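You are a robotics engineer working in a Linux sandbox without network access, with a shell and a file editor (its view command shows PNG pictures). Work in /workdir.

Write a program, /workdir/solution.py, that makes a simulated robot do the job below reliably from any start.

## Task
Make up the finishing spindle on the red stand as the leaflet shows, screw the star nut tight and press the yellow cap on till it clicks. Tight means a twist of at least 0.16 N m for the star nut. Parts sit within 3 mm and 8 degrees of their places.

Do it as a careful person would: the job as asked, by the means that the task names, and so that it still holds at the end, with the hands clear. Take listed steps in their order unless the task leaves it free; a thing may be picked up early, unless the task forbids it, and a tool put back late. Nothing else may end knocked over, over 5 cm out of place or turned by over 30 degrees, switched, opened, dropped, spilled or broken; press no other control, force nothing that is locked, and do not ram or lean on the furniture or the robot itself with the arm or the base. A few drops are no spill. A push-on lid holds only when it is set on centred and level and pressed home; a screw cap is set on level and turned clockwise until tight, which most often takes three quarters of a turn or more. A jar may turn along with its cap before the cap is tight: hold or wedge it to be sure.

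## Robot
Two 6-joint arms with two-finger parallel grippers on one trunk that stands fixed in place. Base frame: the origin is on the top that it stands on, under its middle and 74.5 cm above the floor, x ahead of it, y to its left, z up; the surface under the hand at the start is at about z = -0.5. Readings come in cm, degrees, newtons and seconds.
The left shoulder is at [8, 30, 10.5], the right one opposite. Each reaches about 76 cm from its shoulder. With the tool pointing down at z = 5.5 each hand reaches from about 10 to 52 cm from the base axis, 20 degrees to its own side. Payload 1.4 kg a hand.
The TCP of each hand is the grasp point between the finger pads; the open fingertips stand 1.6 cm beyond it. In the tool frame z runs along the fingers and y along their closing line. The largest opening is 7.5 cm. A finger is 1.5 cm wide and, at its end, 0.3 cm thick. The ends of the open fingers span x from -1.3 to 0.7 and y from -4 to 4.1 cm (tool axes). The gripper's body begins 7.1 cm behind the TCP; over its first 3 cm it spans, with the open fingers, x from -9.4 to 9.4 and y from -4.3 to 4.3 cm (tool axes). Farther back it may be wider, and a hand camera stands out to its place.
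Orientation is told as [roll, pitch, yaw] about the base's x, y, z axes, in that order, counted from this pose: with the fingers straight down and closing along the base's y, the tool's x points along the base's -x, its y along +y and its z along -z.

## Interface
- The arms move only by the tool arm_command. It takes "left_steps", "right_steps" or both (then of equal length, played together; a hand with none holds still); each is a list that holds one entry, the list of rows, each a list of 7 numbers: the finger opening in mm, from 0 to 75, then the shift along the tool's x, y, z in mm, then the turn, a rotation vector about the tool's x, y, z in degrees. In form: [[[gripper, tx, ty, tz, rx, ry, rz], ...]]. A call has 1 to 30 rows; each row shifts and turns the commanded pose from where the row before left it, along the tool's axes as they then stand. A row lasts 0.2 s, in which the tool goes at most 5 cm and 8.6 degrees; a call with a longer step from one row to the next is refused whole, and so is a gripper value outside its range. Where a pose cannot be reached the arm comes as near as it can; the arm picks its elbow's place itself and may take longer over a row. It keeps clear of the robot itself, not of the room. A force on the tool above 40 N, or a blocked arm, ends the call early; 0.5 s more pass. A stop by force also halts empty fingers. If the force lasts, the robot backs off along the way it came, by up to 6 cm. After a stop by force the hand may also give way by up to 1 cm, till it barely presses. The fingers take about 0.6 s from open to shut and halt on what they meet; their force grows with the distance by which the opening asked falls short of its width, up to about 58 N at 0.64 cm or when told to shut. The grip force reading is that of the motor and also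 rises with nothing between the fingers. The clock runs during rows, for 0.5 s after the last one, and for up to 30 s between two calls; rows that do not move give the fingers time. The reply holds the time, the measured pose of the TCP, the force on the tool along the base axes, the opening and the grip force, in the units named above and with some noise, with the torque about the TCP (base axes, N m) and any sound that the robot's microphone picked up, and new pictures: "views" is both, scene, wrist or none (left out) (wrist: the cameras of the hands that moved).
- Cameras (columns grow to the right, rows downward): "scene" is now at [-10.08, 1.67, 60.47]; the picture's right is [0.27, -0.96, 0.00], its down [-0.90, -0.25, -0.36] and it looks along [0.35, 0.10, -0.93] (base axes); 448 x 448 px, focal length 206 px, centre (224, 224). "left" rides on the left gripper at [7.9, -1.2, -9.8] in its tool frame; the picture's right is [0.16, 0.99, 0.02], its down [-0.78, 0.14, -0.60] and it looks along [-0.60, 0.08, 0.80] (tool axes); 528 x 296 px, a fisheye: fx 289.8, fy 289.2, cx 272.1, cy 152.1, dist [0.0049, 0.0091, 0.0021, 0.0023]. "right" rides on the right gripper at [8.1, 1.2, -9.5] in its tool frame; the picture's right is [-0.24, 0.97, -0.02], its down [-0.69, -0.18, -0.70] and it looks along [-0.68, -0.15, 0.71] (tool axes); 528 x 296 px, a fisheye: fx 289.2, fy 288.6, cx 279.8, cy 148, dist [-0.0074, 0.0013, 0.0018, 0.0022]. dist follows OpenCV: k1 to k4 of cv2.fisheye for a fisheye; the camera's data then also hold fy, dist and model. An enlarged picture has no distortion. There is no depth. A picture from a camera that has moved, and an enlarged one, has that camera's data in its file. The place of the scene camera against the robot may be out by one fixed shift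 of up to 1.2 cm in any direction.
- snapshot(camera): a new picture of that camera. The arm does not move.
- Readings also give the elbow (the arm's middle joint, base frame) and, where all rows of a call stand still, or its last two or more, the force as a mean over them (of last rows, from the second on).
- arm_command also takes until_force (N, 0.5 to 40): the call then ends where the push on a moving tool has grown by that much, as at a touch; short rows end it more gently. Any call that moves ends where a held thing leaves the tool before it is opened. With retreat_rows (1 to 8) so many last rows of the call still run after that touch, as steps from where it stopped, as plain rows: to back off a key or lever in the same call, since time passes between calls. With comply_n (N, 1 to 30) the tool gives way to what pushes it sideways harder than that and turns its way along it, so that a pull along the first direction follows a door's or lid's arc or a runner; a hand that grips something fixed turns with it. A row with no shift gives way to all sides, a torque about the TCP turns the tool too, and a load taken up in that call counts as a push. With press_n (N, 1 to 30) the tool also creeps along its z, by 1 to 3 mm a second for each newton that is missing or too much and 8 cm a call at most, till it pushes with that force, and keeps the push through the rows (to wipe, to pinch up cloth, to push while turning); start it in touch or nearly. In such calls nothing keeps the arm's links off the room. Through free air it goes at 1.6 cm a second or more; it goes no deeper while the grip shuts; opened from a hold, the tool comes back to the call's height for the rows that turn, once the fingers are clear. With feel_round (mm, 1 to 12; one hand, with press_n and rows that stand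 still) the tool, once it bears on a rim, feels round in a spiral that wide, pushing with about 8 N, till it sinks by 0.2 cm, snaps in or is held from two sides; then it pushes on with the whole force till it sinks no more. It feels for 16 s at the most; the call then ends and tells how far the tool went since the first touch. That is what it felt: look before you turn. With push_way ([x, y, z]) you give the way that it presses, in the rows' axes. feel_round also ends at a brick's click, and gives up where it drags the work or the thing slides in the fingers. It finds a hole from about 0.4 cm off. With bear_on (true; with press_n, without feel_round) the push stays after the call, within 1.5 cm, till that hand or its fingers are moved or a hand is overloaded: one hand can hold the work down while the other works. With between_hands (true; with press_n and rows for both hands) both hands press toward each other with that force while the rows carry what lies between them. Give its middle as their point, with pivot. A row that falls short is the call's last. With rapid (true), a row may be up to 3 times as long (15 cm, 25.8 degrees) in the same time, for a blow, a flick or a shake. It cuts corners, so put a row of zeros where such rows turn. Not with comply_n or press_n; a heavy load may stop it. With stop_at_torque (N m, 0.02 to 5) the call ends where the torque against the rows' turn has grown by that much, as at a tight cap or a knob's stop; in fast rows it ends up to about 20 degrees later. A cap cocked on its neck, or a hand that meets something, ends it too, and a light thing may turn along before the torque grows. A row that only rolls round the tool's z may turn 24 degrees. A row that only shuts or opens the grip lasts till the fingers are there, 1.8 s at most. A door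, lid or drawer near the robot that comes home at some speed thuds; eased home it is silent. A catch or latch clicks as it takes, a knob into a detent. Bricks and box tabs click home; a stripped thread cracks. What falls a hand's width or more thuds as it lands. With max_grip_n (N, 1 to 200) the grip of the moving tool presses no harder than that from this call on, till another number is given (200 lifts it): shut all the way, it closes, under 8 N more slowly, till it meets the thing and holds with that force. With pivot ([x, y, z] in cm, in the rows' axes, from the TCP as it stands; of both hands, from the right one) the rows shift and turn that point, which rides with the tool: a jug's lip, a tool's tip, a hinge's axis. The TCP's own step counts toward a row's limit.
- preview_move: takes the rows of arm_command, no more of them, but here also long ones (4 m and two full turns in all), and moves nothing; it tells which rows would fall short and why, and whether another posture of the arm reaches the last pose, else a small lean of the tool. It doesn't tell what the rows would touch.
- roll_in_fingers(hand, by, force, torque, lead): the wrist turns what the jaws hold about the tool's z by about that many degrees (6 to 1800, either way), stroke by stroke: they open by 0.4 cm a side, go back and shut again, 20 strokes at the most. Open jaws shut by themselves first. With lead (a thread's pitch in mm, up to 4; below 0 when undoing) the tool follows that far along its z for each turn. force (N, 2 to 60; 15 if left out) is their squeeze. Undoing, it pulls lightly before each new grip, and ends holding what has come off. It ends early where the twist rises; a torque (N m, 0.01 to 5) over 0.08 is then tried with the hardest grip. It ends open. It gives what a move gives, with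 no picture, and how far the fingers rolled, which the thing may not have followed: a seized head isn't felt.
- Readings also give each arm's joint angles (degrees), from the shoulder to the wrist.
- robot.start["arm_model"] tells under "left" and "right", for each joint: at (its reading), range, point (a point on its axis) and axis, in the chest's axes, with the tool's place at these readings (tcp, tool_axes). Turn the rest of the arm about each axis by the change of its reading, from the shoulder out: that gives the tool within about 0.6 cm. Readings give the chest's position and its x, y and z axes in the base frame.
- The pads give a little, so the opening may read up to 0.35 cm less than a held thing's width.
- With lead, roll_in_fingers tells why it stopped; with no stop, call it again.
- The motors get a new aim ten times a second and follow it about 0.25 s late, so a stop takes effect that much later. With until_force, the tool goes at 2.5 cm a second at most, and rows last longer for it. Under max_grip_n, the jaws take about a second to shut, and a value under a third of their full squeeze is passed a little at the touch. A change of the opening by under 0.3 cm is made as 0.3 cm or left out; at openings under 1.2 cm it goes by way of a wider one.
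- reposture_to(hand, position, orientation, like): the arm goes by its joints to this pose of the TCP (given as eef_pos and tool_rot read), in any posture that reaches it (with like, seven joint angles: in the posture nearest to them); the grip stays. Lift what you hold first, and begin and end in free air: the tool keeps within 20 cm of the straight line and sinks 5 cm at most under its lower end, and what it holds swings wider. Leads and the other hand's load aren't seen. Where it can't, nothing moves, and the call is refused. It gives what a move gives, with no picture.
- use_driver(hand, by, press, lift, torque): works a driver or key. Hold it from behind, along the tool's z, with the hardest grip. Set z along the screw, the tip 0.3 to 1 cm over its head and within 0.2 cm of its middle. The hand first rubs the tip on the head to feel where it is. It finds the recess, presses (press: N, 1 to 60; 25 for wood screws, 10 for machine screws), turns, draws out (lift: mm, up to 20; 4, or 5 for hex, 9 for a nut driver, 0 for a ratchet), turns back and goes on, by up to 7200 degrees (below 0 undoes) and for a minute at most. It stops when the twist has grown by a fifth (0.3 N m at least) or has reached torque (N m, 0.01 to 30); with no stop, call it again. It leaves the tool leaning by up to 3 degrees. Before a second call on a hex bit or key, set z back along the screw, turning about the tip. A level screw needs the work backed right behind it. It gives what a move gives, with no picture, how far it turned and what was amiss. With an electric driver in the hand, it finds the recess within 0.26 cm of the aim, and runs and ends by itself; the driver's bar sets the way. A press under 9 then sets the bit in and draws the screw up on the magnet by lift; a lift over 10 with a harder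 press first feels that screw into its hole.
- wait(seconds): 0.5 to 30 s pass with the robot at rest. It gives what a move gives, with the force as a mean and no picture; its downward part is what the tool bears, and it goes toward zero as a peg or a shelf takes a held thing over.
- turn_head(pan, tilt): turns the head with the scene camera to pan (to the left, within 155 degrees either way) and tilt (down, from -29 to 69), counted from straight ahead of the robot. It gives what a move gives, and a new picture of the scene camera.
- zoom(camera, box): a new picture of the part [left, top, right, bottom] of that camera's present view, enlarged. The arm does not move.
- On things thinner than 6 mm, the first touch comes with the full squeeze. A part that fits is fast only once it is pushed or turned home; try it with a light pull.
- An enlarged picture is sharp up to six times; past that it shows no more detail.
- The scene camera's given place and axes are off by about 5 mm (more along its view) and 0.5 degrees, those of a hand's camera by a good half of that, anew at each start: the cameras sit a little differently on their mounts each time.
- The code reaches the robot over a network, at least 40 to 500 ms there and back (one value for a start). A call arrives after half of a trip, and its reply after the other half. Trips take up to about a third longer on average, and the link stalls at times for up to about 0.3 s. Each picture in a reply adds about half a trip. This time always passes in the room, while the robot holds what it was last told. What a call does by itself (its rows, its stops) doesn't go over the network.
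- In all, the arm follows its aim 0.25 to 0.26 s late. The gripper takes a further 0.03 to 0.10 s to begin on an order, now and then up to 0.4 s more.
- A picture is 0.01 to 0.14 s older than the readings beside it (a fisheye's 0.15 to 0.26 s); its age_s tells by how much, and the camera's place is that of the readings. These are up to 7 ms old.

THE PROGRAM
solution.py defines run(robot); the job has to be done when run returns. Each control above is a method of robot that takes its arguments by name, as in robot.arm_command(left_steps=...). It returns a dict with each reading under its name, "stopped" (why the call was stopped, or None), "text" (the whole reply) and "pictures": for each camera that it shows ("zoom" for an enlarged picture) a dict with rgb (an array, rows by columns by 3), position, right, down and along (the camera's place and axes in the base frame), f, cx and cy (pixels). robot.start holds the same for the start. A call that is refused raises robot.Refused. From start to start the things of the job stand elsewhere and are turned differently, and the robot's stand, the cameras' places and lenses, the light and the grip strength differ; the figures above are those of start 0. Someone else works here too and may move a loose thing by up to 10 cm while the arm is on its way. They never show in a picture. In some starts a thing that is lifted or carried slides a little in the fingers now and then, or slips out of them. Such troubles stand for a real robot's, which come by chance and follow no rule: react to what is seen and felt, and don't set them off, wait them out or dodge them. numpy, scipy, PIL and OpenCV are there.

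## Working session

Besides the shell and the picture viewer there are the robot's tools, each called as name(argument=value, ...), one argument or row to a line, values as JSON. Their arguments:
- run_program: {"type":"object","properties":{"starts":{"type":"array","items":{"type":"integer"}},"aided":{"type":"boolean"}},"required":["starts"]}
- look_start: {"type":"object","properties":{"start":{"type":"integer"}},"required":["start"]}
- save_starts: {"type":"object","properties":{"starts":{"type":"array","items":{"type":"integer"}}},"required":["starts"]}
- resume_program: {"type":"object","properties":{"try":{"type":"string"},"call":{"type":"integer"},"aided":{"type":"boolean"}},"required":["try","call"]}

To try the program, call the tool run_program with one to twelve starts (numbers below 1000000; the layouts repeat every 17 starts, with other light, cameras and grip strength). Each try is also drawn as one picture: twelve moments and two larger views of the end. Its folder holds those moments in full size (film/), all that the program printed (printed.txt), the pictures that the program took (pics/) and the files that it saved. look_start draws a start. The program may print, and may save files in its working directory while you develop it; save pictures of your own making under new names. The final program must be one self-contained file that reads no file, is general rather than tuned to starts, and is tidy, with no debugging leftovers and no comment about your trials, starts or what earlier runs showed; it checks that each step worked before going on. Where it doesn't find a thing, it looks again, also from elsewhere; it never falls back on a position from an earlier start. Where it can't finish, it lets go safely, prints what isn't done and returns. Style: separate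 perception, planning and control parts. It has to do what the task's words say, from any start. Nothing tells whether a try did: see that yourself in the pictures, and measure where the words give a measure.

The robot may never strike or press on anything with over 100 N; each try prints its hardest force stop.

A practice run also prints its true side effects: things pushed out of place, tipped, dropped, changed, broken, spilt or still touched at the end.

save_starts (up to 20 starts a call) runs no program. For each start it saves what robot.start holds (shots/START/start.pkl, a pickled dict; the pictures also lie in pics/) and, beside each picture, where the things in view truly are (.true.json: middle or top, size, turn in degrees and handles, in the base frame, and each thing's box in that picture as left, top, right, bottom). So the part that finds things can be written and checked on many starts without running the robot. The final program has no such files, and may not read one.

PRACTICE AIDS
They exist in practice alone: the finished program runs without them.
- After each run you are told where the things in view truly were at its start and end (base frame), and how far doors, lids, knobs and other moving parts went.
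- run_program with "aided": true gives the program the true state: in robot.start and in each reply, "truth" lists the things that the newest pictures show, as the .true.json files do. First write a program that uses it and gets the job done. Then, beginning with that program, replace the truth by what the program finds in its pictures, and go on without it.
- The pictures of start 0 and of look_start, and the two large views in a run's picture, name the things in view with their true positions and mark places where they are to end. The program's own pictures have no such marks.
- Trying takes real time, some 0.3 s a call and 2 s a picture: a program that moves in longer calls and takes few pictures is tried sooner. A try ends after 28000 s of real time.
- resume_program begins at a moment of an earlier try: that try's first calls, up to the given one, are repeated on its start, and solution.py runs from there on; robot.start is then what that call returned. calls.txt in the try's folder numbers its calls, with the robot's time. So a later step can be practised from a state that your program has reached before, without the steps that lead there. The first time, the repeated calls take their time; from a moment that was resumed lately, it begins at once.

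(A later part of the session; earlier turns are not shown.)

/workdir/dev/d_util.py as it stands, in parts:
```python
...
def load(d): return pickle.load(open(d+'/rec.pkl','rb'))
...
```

```bash
cd /workdir && cat dev/a_geometry.py dev/b_fitting.py
```

```text
import itertools
from dataclasses import dataclass, field, replace

import cv2
import numpy as np
from scipy import ndimage
from scipy.spatial import ConvexHull
from scipy.spatial.transform import Rotation

# ======================================================================================
# Geometry (cm and degrees, base frame)
# ======================================================================================

UP = np.array([0.0, 0.0, 1.0])
TOOL_DOWN = np.diag([-1.0, 1.0, -1.0])
HANDS = ("left", "right")


def unit(v):
    return v / np.maximum(np.linalg.norm(v, axis=-1, keepdims=True), 1e-12)


def wrap(angle, period=360.0):
    return (angle + period / 2) % period - period / 2


def turn(axis, degrees):
    """Rotation matrices about the x (0), y (1) or z (2) axis."""
    a = np.radians(np.asarray(degrees, float))
    i, j = (axis + 1) % 3, (axis + 2) % 3
    m = np.zeros(a.shape + (3, 3))
    m[..., axis, axis] = 1
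    m[..., i, i] = m[..., j, j] = np.cos(a)
    m[..., j, i] = np.sin(a)
    m[..., i, j] = -np.sin(a)
    return m


def from_rotvec(degrees):
    return cv2.Rodrigues(np.radians(np.asarray(degrees, float)))[0]


def to_rotvec(matrix):
    return Rotation.from_matrix(matrix).as_rotvec(degrees=True)


def angle_between(a, b):
    return float(np.degrees(np.arccos(np.clip(unit(a) @ unit(b), -1, 1))))


def bearing(v):
    return np.degrees(np.arctan2(v[..., 1], v[..., 0]))


def heading(degrees):
    a = np.radians(np.asarray(degrees, float))
    return np.stack([np.cos(a), np.sin(a), np.zeros_like(a)], -1)


@dataclass
class Pose:
    p: np.ndarray
    R: np.ndarray = field(default_factory=lambda: np.eye(3))

    def __call__(self, points):
        return np.asarray(points) @ self.R.T + self.p

    def __matmul__(self, other):
        return Pose(self(other.p), self.R @ other.R)

    def inverse(self):
        return Pose(-self.R.T @ self.p, self.R.T)

    def shifted(self, shift):
        return Pose(self.p + shift, self.R)

    def turned(self, rotvec, about):
        R = from_rotvec(rotvec)
        return Pose(about + R @ (self.p - about), R @ self.R)

    def towards(self, other, share):
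        R = self.R @ from_rotvec(share * to_rotvec(self.R.T @ other.R))
        return Pose(self.p + share * (other.p - self.p), R)

    @property
    def yaw(self):
        return float(bearing(self.R[:, 0]))

    @property
    def axis(self):
        return self.R[:, 2]


class Kinematics:
    """One arm in closed form. Joints: swing, shoulder, elbow, wrist pitch, wrist yaw, roll."""

    SHOULDER_OUT, SHOULDER_UP = 2.0, 10.5
    UPPER, FORE, FORE_KINK, WRIST = 26.4, 25.224, 13.76, 7.4
    TCP_FROM_WRIST = np.array([4.4, 0.0, 16.63])

    def __init__(self, hand):
        side = 1 if hand == "left" else -1
        self.base = np.array([6.0, 30.0 * side, 0.0])
        swing = (-173, 148) if hand == "left" else (-148, 173)
        self.low = np.array([swing[0], -88, 18, -88, -88, -118.0])
        self.high = np.array([swing[1], 118, 175, 88, 88, 118.0])

    def joints(self, p, R):
        """Joint angles for tool poses; NaN where the wrist is out of reach."""
        wrist = p - R @ self.TCP_FROM_WRIST - self.base
        swing = bearing(wrist)
        m = turn(2, -swing) @ R
        pitch = np.arctan2(m[..., 0, 2], m[..., 2, 2])
        yaw = np.degrees(np.arcsin(np.clip(-m[..., 1, 2], -1, 1)))
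        roll = np.degrees(np.arctan2(m[..., 1, 0], m[..., 1, 1]))
        out = np.hypot(wrist[..., 0], wrist[..., 1]) - self.SHOULDER_OUT - self.WRIST * np.sin(pitch)
        up = wrist[..., 2] - self.SHOULDER_UP - self.WRIST * np.cos(pitch)
        cosine = (out ** 2 + up ** 2 - self.UPPER ** 2 - self.FORE ** 2) / (2 * self.UPPER * self.FORE)
        bend = np.arccos(np.where(np.abs(cosine) <= 1, cosine, np.nan))
        shoulder = np.degrees(
            np.arctan2(out, up) - np.arctan2(self.FORE * np.sin(bend), self.UPPER + self.FORE * np.cos(bend)))
        elbow = np.degrees(bend) + self.FORE_KINK
        return np.stack([swing, shoulder, elbow, wrap(np.degrees(pitch) - shoulder - elbow), yaw, roll], -1)

    def margin(self, q):
        """Degrees left to the nearest joint limit."""
        return np.nan_to_num(np.minimum(q - self.low, self.high - q).min(-1), nan=-90.0)

    def chain(self, q):
        """Shoulder, elbow, wrist pitch joint, wrist centre, TCP and the tool's axes."""
        out = heading(q[..., 0])

        def along(degrees):
            a = np.radians(degrees)[..., None]
            return out * np.sin(a) + UP * np.cos(a)

        pitch = q[..., 1] + q[..., 2] + q[..., 3]
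        shoulder = self.base + self.SHOULDER_OUT * out + self.SHOULDER_UP * UP
        elbow = shoulder + self.UPPER * along(q[..., 1])
        knuckle = elbow + self.FORE * along(q[..., 1] + q[..., 2] - self.FORE_KINK)
        wrist = knuckle + self.WRIST * along(pitch)
        R = turn(2, q[..., 0]) @ turn(1, pitch) @ turn(0, q[..., 4]) @ turn(2, q[..., 5])
        return shoulder, elbow, knuckle, wrist, wrist + R @ self.TCP_FROM_WRIST, R

    def pose(self, q):
        return Pose(*self.chain(q)[4:])


def hand_axes(azimuth, tilt):
    """Tool axes with a level closing line and the fingers leaning by tilt towards azimuth."""
    return turn(2, azimuth) @ turn(1, -np.asarray(tilt, float)) @ TOOL_DOWN


class View:
    """A picture with its camera."""

    def __init__(self, picture):
        self.rgb = picture["rgb"]
        axes = np.column_stack([picture["right"], picture["down"], picture["along"]])
        u, _, vt = np.linalg.svd(axes)
        self.pose = Pose(np.array(picture["position"], float), u @ vt)
        self.f = np.array([picture["f"], picture.get("fy", picture["f"])], float)
        self.centre = np.array([picture["cx"], picture["cy"]], float) - 0.5
        self.dist = picture["dist"] if picture.get("model") == "fisheye" else None
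        self.size = np.array(self.rgb.shape[1::-1])

    def _bent(self, angle):
        return angle * (1 + sum(k * angle ** (2 * i + 2) for i, k in enumerate(self.dist)))

    def project(self, points):
        c = (np.asarray(points, float) - self.pose.p) @ self.pose.R
        if self.dist is None:
            return c[..., :2] / np.maximum(c[..., 2:], 1e-3) * self.f + self.centre
        angle = np.arctan2(np.linalg.norm(c[..., :2], axis=-1, keepdims=True), c[..., 2:])
        return unit(c[..., :2]) * self._bent(angle) * self.f + self.centre

    def rays(self, pixels):
        m = (np.asarray(pixels, float) - self.centre) / self.f
        if self.dist is None:
            return unit(np.concatenate([m, np.ones_like(m[..., :1])], -1)) @ self.pose.R.T
        angle = bent = np.linalg.norm(m, axis=-1, keepdims=True)
        for _ in range(5):
            angle = angle + bent - self._bent(angle)
        return np.concatenate([unit(m) * np.sin(angle), np.cos(angle)], -1) @ self.pose.R.T

    def on_level(self, pixels, z):
        rays = self.rays(pixels)
        return self.pose.p + rays * (z - self.pose.p[2]) / np.minimum(rays[..., 2:], -1e-3)

    def shows(self, pixels, border=0):
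        return np.all((pixels >= border) & (pixels <= self.size - 1 - border), axis=-1)

    def pixels_per_cm(self, point):
        return self.f[0] / max((point - self.pose.p) @ self.pose.axis, 1e-3)


# ======================================================================================
# Perception: shapes and how they are fitted to the edges in a picture
# ======================================================================================


def polygon(radius, corners, start=0.0, at=(0.0, 0.0)):
    return radius * heading(start + np.arange(corners) * 360.0 / corners)[:, :2] + at


def lifted(points, z):
    return np.column_stack([points, np.full(len(points), float(z))])


def hidden_by(planes, points, eye):
    """Which lines of sight from points to eye pass through a convex solid."""
    depth = points @ planes[:, :3].T + planes[:, 3] + 0.01
    slope = (eye - points) @ planes[:, :3].T
    cross = -depth / np.where(np.abs(slope) < 1e-9, 1e-9, slope)
    enter = np.where(slope < 0, cross, 0).max(1)
    leave = np.where(slope >= 0, cross, 1).min(1)
    return np.maximum(enter, 0) < np.minimum(leave, 1)


class Shape:
    """Convex solids about an upright axis, and the edges that a camera can see on them."""

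    def __init__(self):
        self.solids, self.sides, self.edges = [], [], []

    def line(self, a, b, count):
        share = (np.arange(count)[:, None] + 0.5) / count
        self.edges.append(np.hstack([a + share * (b - a), np.tile((b - a) / count, (count, 1))]))
        return self

    def loop(self, corners, z, count):
        corners = lifted(corners, z)
        for a, b in zip(corners, np.roll(corners, -1, 0)):
            self.line(a, b, count)
        return self

    def circle(self, radius, z, count, at=(0.0, 0.0), arc=(0.0, 360.0)):
        step = (arc[1] - arc[0]) / count
        angles = arc[0] + (np.arange(count) + 0.5) * step
        self.edges.append(np.hstack([radius * heading(angles) + [*at, z],
                                     radius * np.radians(step) * heading(angles + 90)]))
        return self

    def block(self, lower, z0, upper, z1, count=0):
        lower, upper = lifted(lower, z0), lifted(upper, z1)
        self.solids.append(np.unique(ConvexHull(np.vstack([lower, upper])).equations.round(6), axis=0))
        for a, b in zip(lower, upper) if count else ():
            self.line(a, b, count)
        return self

    def barrel(self, r0, z0, r1, z1, count=0, at=(0.0, 0.0)):
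        if count:
            self.sides.append((np.array([*at, 0.0]), r0, z0, r1, z1, count))
        return self.block(polygon(r0, 40, at=at), z0, polygon(r1, 40, at=at), z1)

    def all_edges(self, eye):
        edges = list(self.edges)
        for at, r0, z0, r1, z1, count in self.sides:
            sight = eye - at
            cosine = (r0 + (r1 - r0) * (sight[2] - z0) / (z1 - z0)) / max(np.hypot(*sight[:2]), 1e-6)
            share = (np.arange(count)[:, None] + 0.5) / count
            for sign in (-1, 1):
                out = heading(bearing(sight) + sign * np.degrees(np.arccos(np.clip(cosine, -1, 1))))
                a, b = at + r0 * out + z0 * UP, at + r1 * out + z1 * UP
                along = (b - a) / count * (abs(cosine) < 1)
                edges.append(np.hstack([a + share * (b - a), np.tile(along, (count, 1))]))
        return np.vstack(edges)

    def visible(self, points, eye):
        return ~np.any([hidden_by(planes, points, eye) for planes in self.solids] + [np.zeros(len(points))], axis=0)

    def outline(self, eye):
        """Points on the visible edges, and the stretch of edge that each stands for."""
        edges = self.all_edges(eye)
        edges = edges[self.visible(edges[:, :3], eye)]
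        return edges[:, :3], edges[:, 3:]


@dataclass
class Sighting:
    """A shape where a picture shows it. Support is the share of its outline that lies on edges."""

    shape: Shape
    pose: Pose
    scale: float
    support: float = 0.0

    def point(self, z):
        return self.pose.p + self.pose.axis * z * self.scale

    def nudged(self, step):
        pose = self.pose.turned(step[3:6], self.pose.p).shifted(step[:3])
        return replace(self, pose=pose, scale=self.scale * (1 + step[6]))


class Edges:
    """The edges in one view. Screens are convex solids known to stand in the line of sight."""

    def __init__(self, view, screens=(), blur=1.0):
        self.view, self.screens = view, screens
        tone = cv2.GaussianBlur(view.rgb.astype(np.float32), (0, 0), blur)
        level = 32 * (cv2.GaussianBlur(tone, (0, 0), 7) + 25)
        self.gx, self.gy = cv2.Scharr(tone, -1, 1, 0) / level, cv2.Scharr(tone, -1, 0, 1) / level
        xx, yy, xy = (self.gx ** 2).sum(2), (self.gy ** 2).sum(2), (self.gx * self.gy).sum(2)
        self.floor = max(3.5 * np.sqrt(np.percentile(xx + yy, 35)), 0.012 / blur)
        strongest = cv2.dilate(xx + yy, np.ones((2 * int(blur + 0.5) + 1,) * 2, np.uint8))
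        self.grain = np.dstack([xx - yy, 2 * xy]) / (0.5 * (xx + yy + strongest) + self.floor ** 2)[..., None]

    def trace(self, sighting, border=2):
        """The visible outline: points, pixels, normals in the picture and lengths in pixels."""
        view = self.view
        points, along = sighting.shape.outline(sighting.pose.inverse()(view.pose.p) / sighting.scale)
        points, along = sighting.pose(points * sighting.scale), along * sighting.scale @ sighting.pose.R.T
        pixels = view.project(points)
        tangent = view.project(points + along / 2) - view.project(points - along / 2)
        length = np.linalg.norm(tangent, axis=1)
        keep = view.shows(pixels, border) & (length > 1e-3)
        for planes in self.screens:
            keep &= ~hidden_by(planes, points, view.pose.p)
        return points[keep], pixels[keep], unit(tangent[keep, ::-1] * [1, -1]), length[keep]

    @staticmethod
    def sample(image, pixels):
        pixels = pixels.astype(np.float32)
        flat = pixels.reshape(-1, pixels.shape[-2] if pixels.ndim > 2 else 1, 2)
        values = cv2.remap(image, flat, None, cv2.INTER_LINEAR, borderMode=cv2.BORDER_CONSTANT)
        return values.reshape(pixels.shape[:-1] + image.shape[2:])

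    @staticmethod
    def doubled(normals):
        return np.column_stack([normals[:, 0] ** 2 - normals[:, 1] ** 2, 2 * normals[:, 0] * normals[:, 1]])

    def rated(self, sighting):
        _, pixels, normals, length = self.trace(sighting)
        if len(pixels) < 12:
            return replace(sighting, support=0.0)
        agreement = (self.sample(self.grain, pixels) * self.doubled(normals)).sum(1)
        return replace(sighting, support=float(np.average(agreement, weights=np.sqrt(length))))

    def slid(self, sighting, reach, level=False):
        """The sighting moved across the view, by up to reach, to where its outline matches best."""
        points, pixels, normals, length = self.trace(sighting, -60)
        if len(pixels) < 12:
            return replace(sighting, support=0.0)
        middle = points.mean(0)
        span = int(min(reach * self.view.pixels_per_cm(middle), 220)) + 1
        pad = span + 61
        grain = [cv2.copyMakeBorder(self.grain[..., k], pad, pad, pad, pad, cv2.BORDER_CONSTANT) for k in (0, 1)]
        weights = self.doubled(normals) * (np.sqrt(length) / np.sqrt(length).sum())[:, None]
        score = np.zeros((2 * span + 1,) * 2, np.float32)
        for (u, v), weight in zip(np.rint(pixels).astype(int) + pad - span, weights):
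            for k in (0, 1):
                cv2.scaleAdd(grain[k][v:v + 2 * span + 1, u:u + 2 * span + 1], weight[k], score, score)
        _, best, _, place = cv2.minMaxLoc(score)
        pixel = self.view.project(middle) + np.array(place) - span
        if level:
            moved = self.view.on_level(pixel, middle[2])
        else:
            moved = self.view.pose.p + self.view.rays(pixel) * np.linalg.norm(middle - self.view.pose.p)
        return replace(sighting, pose=sighting.pose.shifted(moved - middle), support=best)

    def offsets(self, pixels, normals, reach):
        """How far along each normal the nearest clear edge lies, and how clear it is."""
        steps = np.arange(-reach - 0.5, reach + 0.75, 0.5)
        across = pixels[:, None] + steps[:, None] * normals[:, None]
        tangents = normals[:, None, ::-1] * [1, -1]
        gx, gy = (sum(self.sample(g, across + k * tangents) for k in (-1.5, 0, 1.5)) / 3 for g in (self.gx, self.gy))
        nx, ny = normals[:, None, :1], normals[:, None, 1:]
        rise = np.linalg.norm(gx * nx + gy * ny, axis=2)
        skew = np.linalg.norm(gx * ny - gy * nx, axis=2)[:, 1:-1]
        before, here, after = rise[:, :-2], rise[:, 1:-1], rise[:, 2:]
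        clear = here ** 2 / (here ** 2 + self.floor ** 2 + 9 * skew ** 2) * ((here >= before) & (here > after))
        pick = (clear * np.sqrt(here) * np.exp(-(steps[1:-1] / reach) ** 2)).argmax(1)
        before, here, after, clear = (a[np.arange(len(pick)), pick] for a in (before, here, after, clear))
        fine = 0.25 * (after - before) / np.maximum(2 * here - before - after, 1e-9)
        return steps[1:-1][pick] + np.clip(fine, -0.25, 0.25), clear

    def equations(self, sighting, reach):
        """Weighted linear equations for the step (shift, turn, growth) that puts the outline on the edges."""
        points, pixels, normals, length = self.trace(sighting)
        if len(pixels) < 12:
            return np.zeros((0, 7)), np.zeros(0)
        offset, clear = self.offsets(pixels, normals, reach)
        pull = np.stack([((self.view.project(points + 1e-3 * e) - pixels) * normals).sum(1) / 1e-3
                         for e in np.eye(3)], 1)
        arm = points - sighting.pose.p
        rows = np.column_stack([pull, np.radians(np.cross(arm, pull)), (arm * pull).sum(1)])
        weight = clear * np.sqrt(np.minimum(length / 4, 1) / (1 + (offset / (0.35 * reach)) ** 2)) / 0.6
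        return rows * weight[:, None], offset * weight


def refine(sighting, pictures, freedom, reaches=(4, 3, 2, 2, 1.5, 1.5)):
    """Fit a sighting to the edges of some pictures. Freedom: likely error in x, y, z, the turns and the scale."""
    freedom = np.asarray(freedom, float)
    total = np.zeros(7)
    for reach in reaches:
        rows, offsets = (np.concatenate(a) for a in zip(*(edges.equations(sighting, reach) for edges in pictures)))
        rows = rows * freedom
        step = np.linalg.solve(rows.T @ rows + np.eye(7), rows.T @ offsets - total)
        total += step
        sighting = sighting.nudged(step * freedom)
    return replace(sighting, support=float(np.mean([edges.rated(sighting).support for edges in pictures])))


def best_of(sightings):
    return max(sightings, key=lambda sighting: sighting.support)
```

```bash
cd /workdir && cat dev/x_base.py dev/d_util.py; cat dev/d_dims.py | head -120; cat dev/d_stand.py | head -80
```

```text
import pickle, time
np.set_printoptions(precision=2,suppress=True,linewidth=200)
def log(*a):
    with open('log.txt','a') as f: print(*a,file=f)
class B:
    def __init__(s,robot):
        s.r=robot;s.last=robot.start;s.scene=View(robot.start['pictures']['scene'])
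        s.cmd={h:s.pose(h) for h in HANDS};s.g={'left':75,'right':75};s.rec=[];s.kin={h:Kinematics(h) for h in HANDS}
    def pose(s,h): return Pose(np.array(s.last[h+'_eef_pos']),Rotation.from_euler('xyz',s.last[h+'_tool_rot'],degrees=True).as_matrix()@TOOL_DOWN)
    def q(s,h): p=s.pose(h);return s.kin[h].joints(p.p,p.R)
    def qc(s,h): p=s.cmd[h];return s.kin[h].joints(p.p,p.R)
    def show(s,h,tag=''):
        l=s.last
        log(tag,'t',l['clock'],l[h+'_eef_pos'],'F',l[h+'_contact_force'],'M',l[h+'_moment'],'g',l[h+'_grip_width'],l[h+'_finger_force'],'q',s.q(h),'lag',s.qc(h)-s.q(h),l['stopped'] or '',*s.extra())
    def extra(s):
        return [x for x in s.last['text'].split('\n') if not x.startswith(('left_','right_','clock','chest','head'))]
    def follow(s,h,poses,**kw):
        rows=[];c=s.cmd[h]
        for n in poses:
            d=c.inverse()@n;rows.append([float(s.g[h]),*map(float,d.p*10),*map(float,to_rotvec(d.R))]);c=n
        for k in range(0,len(rows),30):
            s.last=s.r.arm_command(**{h+'_steps':[rows[k:k+30]]},**kw)
        s.cmd[h]=c
        return s.last
    def go(s,h,T,g=None,v=3.,w=7.,hold=0,**kw):
        c=s.cmd[h]
        if g is not None:s.g[h]=g
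        n=int(max(1,np.ceil(np.linalg.norm(T.p-c.p)/v),np.ceil(np.linalg.norm(to_rotvec(c.R.T@T.R))/w)))
        return s.follow(h,[c.towards(T,(i+1)/n) for i in range(n)]+[T]*hold,**kw)
    def keep(s,tag,pic,h=None):
        s.rec.append(dict(tag=tag,pic=pic,read={k:v for k,v in s.last.items() if k not in('pictures','text','truth','arm_model')}));return View(pic)
    def head(s,pan,tilt):
        s.last=s.r.turn_head(pan=float(pan),tilt=float(tilt));s.scene=s.keep('head',s.last['pictures']['scene'])
    def zoom(s,P,size,tag='zoom'):
        P=np.array(P,float)
        for k in range(2):
            c=s.scene.project(P);a=min(max(size/2*s.scene.pixels_per_cm(P),37),223)
            if s.scene.shows(c,a*0.8) or k:break
            d=P-[-16,0,61];s.head(np.clip(bearing(d),-150,150),min(69,np.degrees(np.arctan2(-d[2],np.hypot(*d[:2])-6))))
        u,v=np.clip(c,a,447-a)
        return s.keep(tag,s.r.zoom(camera='scene',box=[int(u-a),int(v-a),int(u-a)+int(2*a),int(v-a)+int(2*a)])['pictures']['zoom'])
    def save(s): pickle.dump(dict(rec=s.rec,truth=s.r.start.get('truth')),open('rec.pkl','wb'))
import pickle,glob,cv2,numpy as np
from PIL import Image
def sets(): return sorted(glob.glob('/workdir/runs/008*')+glob.glob('/workdir/runs/009*'),key=lambda d:int(d.split('start')[1]))
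def load(d): return pickle.load(open(d+'/rec.pkl','rb'))
def sheet(ims,out,cols=4,size=None,labels=None):
    if size: ims=[cv2.resize(i,(size,int(size*i.shape[0]/i.shape[1])),interpolation=cv2.INTER_AREA if i.shape[1]>size else cv2.INTER_CUBIC) for i in ims]
    w=max(i.shape[1] for i in ims);h=max(i.shape[0] for i in ims)
    m=np.zeros((h*((len(ims)+cols-1)//cols),w*cols,3),np.uint8)
    for k,i in enumerate(ims):
        i=np.ascontiguousarray(i if i.ndim==3 else np.dstack([i]*3)).copy()
        if labels: cv2.putText(i,str(labels[k]),(2,12),0,.45,(0,255,0),1)
        m[(k//cols)*h:(k//cols)*h+i.shape[0],(k%cols)*w:(k%cols)*w+i.shape[1]]=i
    Image.fromarray(m).save('/workdir/pics/'+out)
def draw(e,s,im=None,k=1,col=(0,255,0)):
    im=cv2.resize(e.view.rgb,None,fx=k,fy=k,interpolation=cv2.INTER_CUBIC) if im is None else im
    for u,v in e.trace(s)[1]: cv2.circle(im,(int(round((u+.5)*k-.5)),int(round((v+.5)*k-.5))),1 if k>1 else 0,col,-1)
    return im
def crop(e,s,size=300,pad=1.25,extra=()):
    px=e.trace(s)[1]
    if len(px)==0: return cv2.resize(e.view.rgb,(size,size))
    c=(px.min(0)+px.max(0))/2;h=max((px.max(0)-px.min(0)).max()/2*pad,8);k=size/(2*h)
    M=np.array([[k,0,size/2-k*c[0]],[0,k,size/2-k*c[1]]])
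    im=cv2.warpAffine(e.view.rgb,M,(size,size),flags=cv2.INTER_CUBIC)
    im=(255*(im/255.)**0.7).astype(np.uint8)
    for t,col in [(x,(255,0,255)) for x in extra]+[(s,(0,255,0))]:
        for u,v in e.trace(t)[1]@M[:,:2].T+M[:,2]:
            if 0<=u<size-1 and 0<=v<size-1: im[int(v):int(v)+2,int(u):int(u)+2]=col
    return im
def lib(*names):
    import sys,types
    m=types.ModuleType('sol');sys.modules['sol']=m
    exec(compile(''.join(open('/workdir/dev/'+n).read() for n in names),'sol','exec'),m.__dict__)
    return {k:v for k,v in m.__dict__.items() if not k.startswith('__')}
from d_util import *
globals().update(lib('a_geometry.py','b_fitting.py'))
np.set_printoptions(precision=3,suppress=True,linewidth=200)
def ring(R,r,h): return Shape().barrel(R,0,R,h,4).circle(R,h,48).circle(R,0,48).circle(r,h,28)
def wheel(R,h,Rh,H,hexr,R2):
    return Shape().barrel(R,0,R,h,4).circle(R,0,72).circle(R,h,72).circle(R2,h,72).barrel(Rh,h,Rh,H,4).circle(Rh,H,48).circle(Rh,h,48).loop(polygon(hexr,6),H,4)
def cap(R,h,r,H): return Shape().barrel(R,0,R,h,6).barrel(R,h,r,H).circle(R,0,32).circle(R,h,32).circle(r,H,24)
def nut(c,l,core,bore,z0,H):
    s=Shape().barrel(core,0,core,H).circle(bore,H,20)
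    for a in range(0,360,60):
        at=c*heading(a)[:2];s.barrel(l,z0,l,H,4,at).circle(l,H,10,at,(a-105,a+105)).circle(l,z0,10,at,(a-105,a+105))
    return s
M={'spindle flange':(ring,[2.5,.97,.8]),'short spacer':(ring,[1.6,.97,1.4]),'long spacer':(ring,[1.6,.97,2.2]),
'scouring drum':(wheel,[5,2.2,2.3,3.8,.97,4.6]),'calico mop':(wheel,[5.6,2.2,2.3,3.8,.97,5.3]),'bristle wheel':(wheel,[6,2.2,2.3,3.8,.97,5.7]),
'thread cap':(cap,[1.1,1.65,.75,2.0]),'star nut':(nut,[1.8,.6,1.3,.6,.7,2.0])}
if __name__=='__main__':
  ims=[]
  for name,(mk,d0) in M.items():
    d0=np.array(d0);obs=[];sh=mk(*d0)
    for d in sets():
        D=load(d);S={t['name']:t['size'][0] for t in D['truth']};sc=(S['bristle wheel']+S['calico mop']+S['scouring drum'])/33.2
        ts=sorted([t for t in D['truth'] if t['name']==name],key=lambda t:t['centre'][1])
        for t,r in zip(ts,[r for r in D['rec'] if r['tag']==name]):
            e=Edges(View(r['pic']));p=np.array(t['centre'][:2]+[t['foot_top_z'][0]])
            s=best_of([refine(e.slid(Sighting(sh,Pose(p,turn(2,t['yaw']+a)),sc),3,True),[e],[1,1,1,0,0,5,0]) for a in (0,30)])
            if s.support>.3: obs.append([e,s,t])
    for it in range(8):
        sh=mk(*d0);shs=[mk(*(d0+.01*v)) for v in np.eye(len(d0))];H=np.diag(np.where(np.isin(d0,[3.8,2.0]),1e9,1.));g=np.zeros(len(d0))
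        for o in obs:
            e,s,t=o;s=replace(s,shape=sh);s.pose.p[:]=e.view.on_level(e.view.project(s.pose.p),t['foot_top_z'][0]);s=refine(s,[e],[1,1,0,0,0,5,0],(3,2));o[1]=s
            eye=s.pose.inverse()(e.view.pose.p)/s.scale;E=sh.all_edges(eye);vis=sh.visible(E[:,:3],eye)
            px=e.view.project(s.pose(E[vis,:3]*s.scale));n=unit((e.view.project(s.pose((E[vis,:3]+E[vis,3:]*.01)*s.scale))-px)[:,::-1]*[1,-1])
            off,cl=e.offsets(px,n,3 if it<5 else 2);w=cl/np.sqrt(1+off**2)
            J=np.stack([((e.view.project(s.pose(x.all_edges(eye)[vis,:3]*s.scale))-px)*n).sum(1)/.01 for x in shs],1)*w[:,None];N=n*w[:,None]
            J=J-N@np.linalg.lstsq(N,J,rcond=None)[0];H+=J.T@J;g+=J.T@(off*w)
        d0=(d0+np.linalg.solve(H,g)).round(4)
    print(name,len(obs),d0,'support',np.percentile([o[1].support for o in obs],[0,50,100]),np.round([wrap(o[1].pose.yaw-o[2]['yaw']-15,60)+15 for o in obs]) if mk in(wheel,nut) else '')
    ims+=[crop(*obs[i][:2],380) for i in (3,6)]
  sheet(ims[-2:],'a.png',4)
from d_util import *
globals().update(lib('a_geometry.py','b_fitting.py'))
np.set_printoptions(precision=3,suppress=True,linewidth=200)
def mk(a,h,a2,h2,bo,br,bh,c0,c1,ch,kr,kh,hr,hz,tr,tz,ez,er,top):
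    s=Shape().block(polygon(a*2**.5,4,45),0,polygon(a*2**.5,4,45),h).loop(polygon(a*2**.5,4,45),0.3,16).loop(polygon(a*2**.5,4,45),h,16)
    s.block(polygon(a*2**.5,4,45),h,polygon(a2*2**.5,4,45),h2).loop(polygon(a2*2**.5,4,45),h2,16)
    for at in polygon(bo*2**.5,4,45):
        p=polygon(br,6,30,at);s.block(p,h2,p,bh).loop(p,bh,2).loop(p,h2,2)
    s.barrel(c0,h2,c1,ch).circle(c0,h2,32).circle(c1,ch,32).barrel(kr,ch,kr,kh).circle(kr,ch,32).circle(kr,kh,32)
    s.block(polygon(hr,6),kh,polygon(hr,6),hz,24).loop(polygon(hr,6),hz,3).block(polygon(hr,6),hz,polygon(tr*1.1,6),tz,2)
    s.barrel(tr,tz,tr,ez,10).circle(tr,ez,16).barrel(tr,ez,er,top).circle(er,top,24).circle(tr,tz,16)
    return s
d0=np.array([6.5,.6,6.1,1.0,5,.7,1.45,4,2.6,2.2,1.8,2.6,.92,18.6,.58,19.3,22.7,.48,22.85])
sh=mk(*d0);obs=[]
for d in sets():
    D=load(d);S={t['name']:t['size'][0] for t in D['truth']};sc=(S['bristle wheel']+S['calico mop']+S['scouring drum'])/33.2
    z=[t for t in D['truth'] if t['name']=='star nut'][0]['foot_top_z'][0]
    P=np.array([float(x) for x in [l for l in open(d+'/log.txt') if l.startswith('stand')][0].split('[')[1].split(']')[0].split()]);P[2]=z
    es=[Edges(View(r['pic'])) for r in D['rec'] if r['tag'] in('stand','tip')]
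    s=best_of([es[0].slid(Sighting(sh,Pose(P,turn(2,a+(90 if int(d.split('start')[1])%17==0 else 0))),sc),3,True) for a in range(-30,31,3)])
    obs.append([es,refine(s,es,[1,1,1,1,1,5,0],(8,6,4,3,2)),z,d])
for it in range(10):
    sh=mk(*d0);shs=[mk(*(d0+.01*v)) for v in np.eye(len(d0))];H=np.eye(len(d0))*10.;H[3,3]=1e9;g=np.zeros(len(d0))
    for o in obs:
        es,s,z,_=o;s=replace(s,shape=sh);s=replace(s,pose=Pose(es[0].view.on_level(es[0].view.project(s.pose.p),z),turn(2,s.pose.yaw)));s0=s
        fr=np.array([1,1,.6,.4,.4,5]);s=refine(s,es,[*fr,0],(8,6,5,4,3,3,2,2));o[1]=s
        Js=[];Ns=[];rs=[]
        for e in es:
            eye=s.pose.inverse()(e.view.pose.p)/s.scale;E=sh.all_edges(eye);vis=sh.visible(E[:,:3],eye)
            px=e.view.project(s.pose(E[vis,:3]*s.scale));n=unit((e.view.project(s.pose((E[vis,:3]+E[vis,3:]*.01)*s.scale))-px)[:,::-1]*[1,-1])
            off,cl=e.offsets(px,n,[4,4,3,3,2,2,2,2,2,2][it]);w=cl/np.sqrt(1+(off/(3 if it<3 else 1))**2)
            Js.append(np.stack([((e.view.project(s.pose(x.all_edges(eye)[vis,:3]*s.scale))-px)*n).sum(1)/.01 for x in shs],1)*w[:,None])
            Ns.append(np.stack([((e.view.project(s.nudged(.01*v).pose(E[vis,:3]*s.scale))-px)*n).sum(1)/.01 for v in np.eye(7)[:6]],1)*w[:,None]);rs.append(off*w)
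        dev=np.r_[s.pose.p-s0.pose.p,to_rotvec(s.pose.R@s0.pose.R.T)]
        J=np.vstack(Js+[np.zeros((6,len(d0)))]);N=np.vstack(Ns+[np.diag(1/fr)]);r=np.concatenate(rs+[-dev/fr])
        Q=np.eye(len(N))-N@np.linalg.pinv(N);J=Q@J;H+=J.T@J;g+=J.T@r
    d0=d0+np.linalg.solve(H,g)
print(dict(zip('a,h,a2,h2,bo,br,bh,c0,c1,ch,kr,kh,hr,hz,tr,tz,ez,er,top'.split(','),d0.round(3).tolist())))
for es,s,z,d in obs[::2]: print(d[-8:],s.pose.p-z*UP,np.degrees(s.pose.axis[:2]),round(s.pose.yaw,1),round(s.scale,3),round(s.support,2))
sheet([crop(obs[i][0][0],obs[i][1],600,1.05) for i in (6,14)],'b.png',2)
```

View /workdir/start0/pics/000_scene.png

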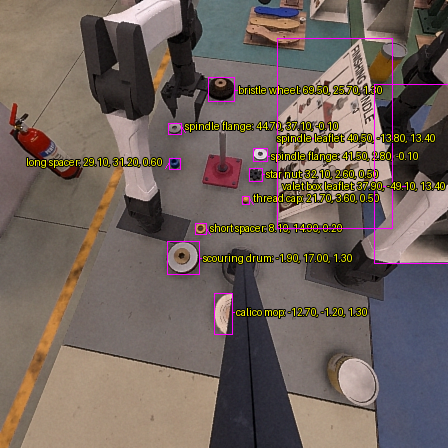

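```bash
cd /workdir && python - <<'E'
import pickle
D=pickle.load(open('runs/008_start6/rec.pkl','rb'))
for t in D['truth']: print(t)
print([r['tag'] for r in D['rec']])
E
sed -n '/^def run/,$p' solution.py; ls runs/010_start6 runs/010_start6/film; cat runs/010_start6/log.txt | head -30
```

```text
{'name': 'spindle flange', 'centre': [21.7, -0.1, -0.4], 'size': [5.2, 4.9, 0.8], 'yaw': 127.0, 'tilt': 0, 'foot_top_z': [-0.8, 0.0]}
{'name': 'scouring drum', 'centre': [11.0, 15.1, 1.1], 'size': [9.9, 9.9, 3.8], 'yaw': -63.0, 'tilt': 0, 'foot_top_z': [-0.8, 3.0]}
{'name': 'short spacer', 'centre': [32.7, 30.9, -0.1], 'size': [3.4, 3.2, 1.4], 'yaw': -92.0, 'tilt': 0, 'foot_top_z': [-0.8, 0.6]}
{'name': 'bristle wheel', 'centre': [43.6, -54.9, 1.1], 'size': [11.9, 11.9, 3.8], 'yaw': 56.0, 'tilt': 0, 'foot_top_z': [-0.8, 3.0]}
{'name': 'long spacer', 'centre': [30.1, 12.2, 0.3], 'size': [3.4, 3.2, 2.2], 'yaw': 30.0, 'tilt': 0, 'foot_top_z': [-0.8, 1.4]}
{'name': 'calico mop', 'centre': [48.4, -33.1, 1.1], 'size': [11.1, 11.1, 3.8], 'yaw': 177.0, 'tilt': 0, 'foot_top_z': [-0.8, 3.0]}
{'name': 'spindle flange', 'centre': [37.7, -13.8, -0.4], 'size': [5.2, 4.9, 0.8], 'yaw': 129.0, 'tilt': 0, 'foot_top_z': [-0.8, 0.0]}
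{'name': 'star nut', 'centre': [29.7, 21.7, 0.2], 'size': [4.8, 4.1, 2.0], 'yaw': 102.0, 'tilt': 0, 'foot_top_z': [-0.8, 1.2]}
{'name': 'thread cap', 'centre': [42.6, -19.9, 0.2], 'size': [2.2, 2.2, 2.0], 'yaw': -67.0, 'tilt': 0, 'foot_top_z': [-0.8, 1.2]}
{'name': 'spindle leaflet', 'centre': [56.1, -4.6, 11.5], 'size': [38.8, 17.8, 24.5], 'yaw': -91.0, 'tilt': 0, 'foot_top_z': [-0.8, 23.7]}
{'name': 'sandal footbed', 'centre': [21.0, 62.7, 2.0], 'size': [23.2, 8.7, 2.8], 'yaw': -16.0, 'tilt': 0, 'foot_top_z': [0.5, 3.5]}
{'name': 'burnishing wax tin', 'centre': [68.2, -61.1, 2.0], 'size': [9.4, 9.4, 5.6], 'yaw': -153.0, 'tilt': 180, 'foot_top_z': [-0.8, 4.9]}
{'name': 'sole cement tin', 'centre': [79.3, 48.4, 4.6], 'size': [9.4, 9.4, 10.7], 'yaw': 80.0, 'tilt': 0, 'foot_top_z': [-0.8, 9.9]}
['start', 'leaf0', 'tile0', 'head', 'tile0', 'head', 'tile0', 'head', 'tile0', 'tile0', 'head', 'tile0', 'head', 'tile1', 'tile1', 'tile1', 'head', 'tile1', 'tile1', 'head', 'tile1', 'head', 'leaf1', 'bristle wheel', 'calico mop', 'thread cap', 'spindle flange', 'spindle flange', 'long spacer', 'scouring drum', 'star nut', 'short spacer', 'head', 'stand', 'base', 'tip']
def run(robot):
    b=B(robot);tr=robot.start['truth']
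    b.keep('start',robot.start['pictures']['scene'])
    cam={h:b.pose(h).inverse()@View(robot.start['pictures'][h]).pose for h in HANDS}
    def wz(h,P,size,tag):
        v=View(robot.start['pictures'][h]);v.pose=b.pose(h)@cam[h]
        c=v.project(P);a=min(max(size/2*v.f[0]/np.linalg.norm(P-v.pose.p),40),147);u,w=np.clip(c,a,v.size-1-a)
        box=[int(u-a),int(w-a),int(u-a)+int(2*a),int(w-a)+int(2*a)]
        b.keep(tag,robot.zoom(camera=h,box=box)['pictures']['zoom']);b.rec[-1].update(qc=b.qc(h),box=box)
    tip=np.array([25.1,-3.5,21.85]);rng=np.random.default_rng(1)
    for h in HANDS:
        y=b.kin[h].base[1];az0=bearing(tip-b.kin[h].base)
        b.go(h,Pose(np.array([34,y,22.]),hand_axes(0,25)))
        b.go(h,Pose(np.array([36,y*.8,28.]),hand_axes(0,40)))
        def look(p,az,tilt,tag):
            T=Pose(tip+turn(2,az)@p,hand_axes(az,tilt))
            if b.kin[h].margin(b.kin[h].joints(T.p,T.R))<3:return
            b.go(h,T,hold=1);wz(h,tip-2.5*UP,8.5,h+' '+tag)
        for dy in (0,4,8,4,0,-4,-8,-4,0): look([0,dy,5],az0,37,'side')
        for dx in (-4,0,3,0): look([dx,0,5],az0,37,'fore')
        for i in range(26): look([rng.uniform(-4,1),rng.uniform(-5,5),rng.uniform(3.5,5.5)],az0+rng.uniform(-55,55),rng.uniform(28,50),'rand')
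        look([0,0,5],az0,37,'last')
        for g in (75,45,20,0):
            b.go(h,b.cmd[h],g=g,hold=3);wz(h,b.pose(h).p,12,h+' fingers')
        b.go(h,Pose(np.array([36,y*.8,28.]),hand_axes(0,40)),g=75)
        b.go(h,Pose(np.array([24,y,30.]),hand_axes(0,45)))
    b.save()
runs/010_start6:
calls.txt
film
film.png
log.txt
pics
printed.txt
rec.pkl
solution.py

runs/010_start6/film:
00_0s.png
01_0s.png
02_6s.png
03_6s.png
04_12s.png
05_12s.png
06_17s.png
07_17s.png
08_25s.png
09_25s.png
10_26s.png
11_26s.png
 t 17.3 [23.63, -10.7, 27.17] F [0.5, -3.0, -4.4] M [0.1, -0.14, -0.09] g 7.5 0.1 q [ 47.82 -17.56  89.14  71.92   0.45   0.34] lag [ 0.46  0.64 -0.28  1.14 -0.87 -0.93]  right joints allow a turn about the tool's z of: [130.0, -120.0]
 t 18.8 [23.75, -10.5, 25.79] F [0.7, -1.3, 1.5] M [0.04, -0.14, -0.1] g 7.5 0.1 q [ 47.98 -15.    89.31  73.1    0.5    0.15] lag [ 0.34  0.58  1.    1.02 -0.83 -0.74]  right joints allow a turn about the tool's z of: [130.0, -120.0]
 t 21.4 [23.13, -10.49, 25.02] F [1.2, -3.9, -6.4] M [0.13, 0.0, 0.11] g 7.5 0.1 q [ 57.91 -13.17  89.36  78.22  24.13  41.36] lag [ 0.37  0.59 -1.26  1.28  1.21  1.21]  right joints allow a turn about the tool's z of: [70.0, -180.0]
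 t 25.1 [23.25, -10.6, 25.07] F [-5.2, 0.9, -6.3] M [0.02, -0.12, -0.1] g 7.5 0.1 q [ 38.49 -12.5   88.64  79.52 -25.83 -44.93] lag [-0.43  0.89 -1.5   1.6  -1.02 -1.37]  right joints allow a turn about the tool's z of: [180.0, -70.0]
```

```bash
cd /workdir/dev && cat d_tip.py d_err.py; time python d_err.py; python - <<'E'
import pickle
D=pickle.load(open('/workdir/shots/6/start.pkl','rb'))
print(D.keys()); print(D['text']); print({k:v for k,v in D['pictures']['left'].items() if k!='rgb'})
E
```

```text
from d_util import *
globals().update(lib('a_geometry.py','b_fitting.py'))
np.set_printoptions(precision=3,suppress=True,linewidth=200)
def mk(hr,hz,hr2,tz,tr,ez,er):
    s=Shape().block(polygon(hr,6),-12,polygon(hr,6),hz,24).loop(polygon(hr,6),hz,6).block(polygon(hr,6),hz,polygon(hr2,6),tz,5)
    return s.barrel(tr,tz,tr,ez,24).circle(tr,ez,32).barrel(tr,ez,er,0).circle(er,0,40).circle(tr,tz,32)
d0=np.array([.98,-3.85,.64,-3.35,.59,-.2,.49]);sh=mk(*d0);obs=[];tip=np.array([25.1,-3.5,21.85]);sc=.991
for d in sorted(glob.glob('/workdir/runs/011*')):
    for r in load(d)['rec'][1:]:
        if 'fingers' in r['tag']:continue
        v=View(r['pic']);e2=Edges(v,blur=2.2)
        ray=unit(tip-v.pose.p)
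        c=[e2.slid(Sighting(sh,Pose(tip+ray*k,turn(2,5)).turned(ray*a,tip),sc),1.8) for k in (-.8,0,.8) for a in (-4,0,4)]
        e=Edges(v,blur=1.2)
        s=best_of([refine(refine(x,[e2],[1,1,1,4,4,4,0],(10,8,6,5)),[e],[1,1,1,4,4,4,0]) for x in sorted(c,key=lambda s:-s.support)[:2]])
        e.grain=None;obs.append([v,s,r,d])
print(np.percentile([o[1].support for o in obs],[0,5,10,25,50,100]))
for it in range(4):
    sh=mk(*d0);shs=[mk(*(d0+.01*v)) for v in np.eye(len(d0))];H=np.eye(len(d0))*10.;H[4,4]=1e10;g=np.zeros(len(d0))
    for o in obs[::1 if it==3 else 4]:
        v,s=o[:2];e=Edges(v,blur=1.2);s=refine(replace(s,shape=sh),[e],[1,1,1,4,4,4,0],(5,3,2,2));o[1]=s
        if s.support<.35:continue
        eye=s.pose.inverse()(e.view.pose.p)/s.scale;E=sh.all_edges(eye);vis=sh.visible(E[:,:3],eye)
        px=e.view.project(s.pose(E[vis,:3]*s.scale));n=unit((e.view.project(s.pose((E[vis,:3]+E[vis,3:]*.01)*s.scale))-px)[:,::-1]*[1,-1])
        off,cl=e.offsets(px,n,[5,4,3,2][it]);w=cl/np.sqrt(1+(off/(3 if it<2 else 1))**2)*v.shows(px,3)
        J=np.stack([((e.view.project(s.pose(x.all_edges(eye)[vis,:3]*s.scale))-px)*n).sum(1)/.01 for x in shs],1)*w[:,None]
        N=np.stack([((e.view.project(s.nudged(.01*u).pose(E[vis,:3]*s.scale))-px)*n).sum(1)/.01 for u in np.eye(7)[:6]],1)*w[:,None]
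        J=J-N@np.linalg.lstsq(N,J,rcond=None)[0];H+=J.T@J;g+=J.T@(off*w)
    if it<3:d0=d0+np.linalg.solve(H,g)
    print(d0)
print(np.percentile([o[1].support for o in obs],[0,5,10,25,50,100]))
pickle.dump([dict(run=d,tag=r['tag'],read=r['read'],qc=r['qc'],cam=(v.pose.p,v.pose.R),p=s.pose.p,R=s.pose.R,sup=s.support) for v,s,r,d in obs],open('tipobs.pkl','wb'))
obs.sort(key=lambda o:o[1].support)
sheet([crop(Edges(o[0]),o[1],400,1.05) for o in [obs[i] for i in (0,3,8,14,25,60,120,-1)]],'b.png',4)
from d_util import *
globals().update(lib('a_geometry.py'))
from scipy.optimize import least_squares
np.set_printoptions(precision=2,suppress=True,linewidth=200)
O=pickle.load(open('tipobs.pkl','rb'))
for run in sorted({o['run'] for o in O}):
  for h in HANDS:
    k=Kinematics(h);os=[o for o in O if o['run']==run and o['tag'].startswith(h)]
    rd=[Pose(np.array(o['read'][h+'_eef_pos']),Rotation.from_euler('xyz',o['read'][h+'_tool_rot'],degrees=True).as_matrix()@TOOL_DOWN) for o in os]
    Cs=[r.inverse()@Pose(*o['cam']) for r,o in zip(rd,os)];C=Pose(np.median([c.p for c in Cs],0),Rotation.from_matrix([c.R for c in Cs]).mean().as_matrix())
    rd=[Pose(*o['cam'])@C.inverse() for o in os]
    q=np.array([k.joints(r.p,r.R) for r in rd]);lag=np.array([o['qc'] for o in os])-q;lag-=lag.mean(0)
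    X=[r.inverse()@Pose(o['p'],o['R']) for r,o in zip(rd,os)]
    if run.endswith('15'):
        for o in os[:9]:print(o['tag'],o['p'],to_rotvec(o['R']),round(o['sup'],2))
    def res(x,mode):
        out=[]
        for qi,li,Xi in zip(q,lag,X):
            E=Pose(x[12:15],from_rotvec(x[15:18]))
            Xi=Pose(C.p+(Xi.p-C.p)*(1+x[18]/100),Xi.R)
            sh,el,kn,wr,tcp,R=k.chain(qi);o=heading(qi[0]);t=np.cross(UP,o);m=wr+R[:,2]*8
            g=np.array([0,(m-sh)@o/30,(m-el)@o/30,(m-kn)@o/10,np.cross(m-wr,-UP)@unit(np.cross(t,R[:,2]))/10,0])
            T=k.pose(qi+x[6:12]*(mode>0)+(mode>1)*x[19:25]*np.tanh(li/.5)+(mode>2)*x[25:31]*g)@E@Xi
            out.append(np.r_[(T.p-x[:3])/.05,(to_rotvec(T.R)-x[3:6]*[0,0,1])/1.0])
        return np.r_[np.ravel(out),x[6:12]/3,x[12:15]/.7,x[15:18]/3,x[18]/5,x[19:31]/1]
    for mode in range(4):
        x0=np.zeros(31);x0[:3]=25,-3.5,22;x0[5]=5
        r=least_squares(res,x0,args=(mode,),loss='soft_l1');e=r.fun[:len(X)*6].reshape(-1,6);x=r.x
        print(run[-2:],h,mode,'mm',np.median(abs(e[:,:3]),0)*.5*1.5,'deg',np.median(abs(e[:,3:]),0)*1.5,*((x[:3],x[5].round(1),'dq',x[6:12],'E',x[12:18],x[18].round(1),'bl',x[19:25]) if mode==2 else ()))
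left side [24.93 -3.24 22.44] [-2.67  3.86  7.61] 0.72
left side [25.21 -3.27 22.76] [-2.67  3.28  7.03] 0.63
left side [25.32 -3.33 22.88] [-2.4   2.71  7.5 ] 0.61
left side [25.1  -3.21 22.72] [-2.52  3.09  7.47] 0.63
left side [24.94 -3.1  22.51] [-2.59  3.65  7.97] 0.71
left side [24.82 -2.95 22.22] [-2.56  4.46  8.28] 0.66
left side [24.5  -2.82 21.8 ] [-4.83  0.47  7.31] 0.47
left side [24.8  -2.89 22.04] [-5.5   0.81  7.32] 0.56
left side [25.03 -3.08 22.48] [-2.89  3.9   8.09] 0.72
15 left 0 mm [0.96 0.76 2.27] deg [1.91 1.75 0.77]
15 left 1 mm [0.61 0.66 0.89] deg [2.51 2.43 0.68]
15 left 2 mm [0.53 0.43 0.63] deg [2.61 2.45 0.75] [25.72 -1.24 24.05] 6.4 dq [ 0.73  1.11 -3.47  4.19 -2.08  2.01] E [-0.45  0.09 -1.02  0.11  0.96  1.81] -0.4 bl [-0.23 -0.06 -0.02 -0.14 -0.14  0.07]
15 left 3 mm [0.61 0.44 0.68] deg [2.91 2.42 0.73]
right side [26.24 -2.86 22.04] [-2.05  0.77  3.49] 0.65
right side [26.38 -3.   22.19] [-1.63  0.73  3.79] 0.68
right side [26.36 -3.12 22.41] [-1.04  0.23  3.8 ] 0.66
right side [26.42 -3.08 22.21] [-1.4   0.95  4.01] 0.64
right side [26.34 -3.01 22.05] [-1.92  0.8   3.36] 0.63
right side [26.28 -2.95 21.97] [-1.93  0.78  3.34] 0.76
right side [26.25 -2.79 21.82] [-1.77  0.67 -3.68] 0.73
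right side [26.22 -2.87 21.93] [-2.14  0.67  5.05] 0.77
right side [26.3  -2.91 22.04] [-2.01  0.59  3.27] 0.66
15 right 0 mm [0.48 0.7  1.27] deg [0.73 0.88 0.56]
15 right 1 mm [0.46 0.53 0.31] deg [0.31 0.62 0.38]
15 right 2 mm [0.26 0.37 0.25] deg [0.32 0.62 0.43] [25.37 -2.25 22.85] 6.2 dq [ 0.11 -0.21 -0.83 -0.24 -2.77 -0.54] E [ 0.07  0.2  -0.09  0.45 -0.52 -0.83] -1.2 bl [-0.18 -0.03 -0.05 -0.06 -0.13 -0.07]
15 right 3 mm [0.26 0.33 0.25] deg [0.31 0.62 0.42]
32 left 0 mm [0.75 0.97 2.35] deg [2.31 0.94 0.95]
32 left 1 mm [0.66 0.8  0.71] deg [1.74 1.38 0.79]
32 left 2 mm [0.41 0.8  0.58] deg [1.77 1.34 0.8 ] [27.43 -0.68 22.6 ] 8.5 dq [ 3.56  1.43 -0.42  1.77 -2.05  1.95] E [-0.97 -0.16 -0.37  1.46  1.1   2.32] 0.7 bl [-0.13 -0.    0.02 -0.08 -0.16 -0.  ]
32 left 3 mm [0.53 0.82 0.64] deg [1.77 1.26 0.86]
32 right 0 mm [0.5  1.07 1.64] deg [0.55 1.03 1.21]
32 right 1 mm [0.5  0.86 0.54] deg [0.35 0.41 1.37]
32 right 2 mm [0.47 0.55 0.44] deg [0.33 0.48 1.09] [27.52 -3.86 23.35] 2.4 dq [-4.33 -0.33 -0.3  -0.75 -2.85 -0.76] E [-0.71 -0.02 -0.72  0.23 -0.33 -0.74] -1.1 bl [-0.13 -0.05 -0.03 -0.15 -0.31 -0.35]
32 right 3 mm [0.53 0.46 0.48] deg [0.33 0.49 1.08]
49 left 0 mm [0.83 0.62 2.49] deg [0.87 1.5  1.22]
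49 left 1 mm [0.67 0.68 1.29] deg [0.77 1.58 1.21]
49 left 2 mm [0.56 0.48 1.16] deg [0.88 1.41 1.17] [25.68 -1.31 23.11] 6.2 dq [ 0.51  0.87 -0.96  2.5  -2.14  1.81] E [-0.63 -0.01 -0.73 -0.38 -0.55  1.83] -0.5 bl [-0.18 -0.06 -0.08 -0.18 -0.17  0.03]
49 left 3 mm [0.61 0.55 0.8 ] deg [0.85 1.39 1.06]
49 right 0 mm [0.57 0.7  1.25] deg [1.56 1.6  0.75]
49 right 1 mm [0.61 0.52 0.74] deg [1.04 1.24 0.61]
49 right 2 mm [0.47 0.5  0.72] deg [1.05 1.36 0.66] [26.26 -3.05 23.68] 4.1 dq [-1.97  0.84 -3.15  1.63 -3.07 -0.81] E [-0.51 -0.16 -0.08  0.85 -0.96 -0.59] -1.9 bl [-0.22 -0.05 -0.04 -0.14 -0.28 -0.19]
49 right 3 mm [0.49 0.48 0.73] deg [1.01 1.3  0.64]
dict_keys(['stopped', 'text', 'clock', 'left_eef_pos', 'left_tool_rot', 'left_contact_force', 'left_moment', 'left_grip_width', 'left_finger_force', 'left_joint angles', 'left_elbow', 'right_eef_pos', 'right_tool_rot', 'right_contact_force', 'right_moment', 'right_grip_width', 'right_finger_force', 'right_joint angles', 'right_elbow', 'chest position', 'chest axes', 'head pan, tilt', 'pictures', 'arm_model'])
clock: 0.0
left_eef_pos: [39.88, 29.12, 11.43]
left_tool_rot: [-1.1, 0.0, 0.4]
left_contact_force: [-0.7, -0.9, 0.3]
left_moment: [-0.01, -0.02, -0.05]
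left_grip_width: 7.5
left_finger_force: 0.1
left_joint angles: [0.8, 24.8, 0.0, 76.7, 78.5, 88.9, 1.1]
left_elbow: [19.1, 29.79, 34.5]
right_eef_pos: [39.96, -29.26, 12.14]
right_tool_rot: [1.1, 0.5, 0.6]
right_contact_force: [-0.8, 0.6, -1.0]
right_moment: [0.0, -0.04, -0.02]
right_grip_width: 7.5
right_finger_force: 0.1
right_joint angles: [0.7, 25.6, 0.0, 74.0, 80.9, 88.9, 0.0]
right_elbow: [19.41, -29.8, 34.28]
chest position: [0.0, 0.01, 10.52]
chest axes: [[1.0, 0.0, 0.0], [0.0, 1.0, 0.0], [0.0, 0.0, 1.0]]
head pan, tilt: [-7.9, 62.8]
{'position': array([31.83, 27.71, 20.88]), 'right': array([-0.15  ,  0.9885, -0.0156]), 'down': array([0.7752, 0.1274, 0.6187]), 'along': array([ 0.6136,  0.0808, -0.7855]), 'f': 258.8, 'cx': 262.7, 'cy': 147.7, 'fy': 258.3, 'dist': array([ 0.0506, -0.015 ,  0.0003,  0.0016]), 'model': 'fisheye', 'age_s': 0.202}
real	1m36.358s
user	1m35.653s
sys	0m0.056s
```

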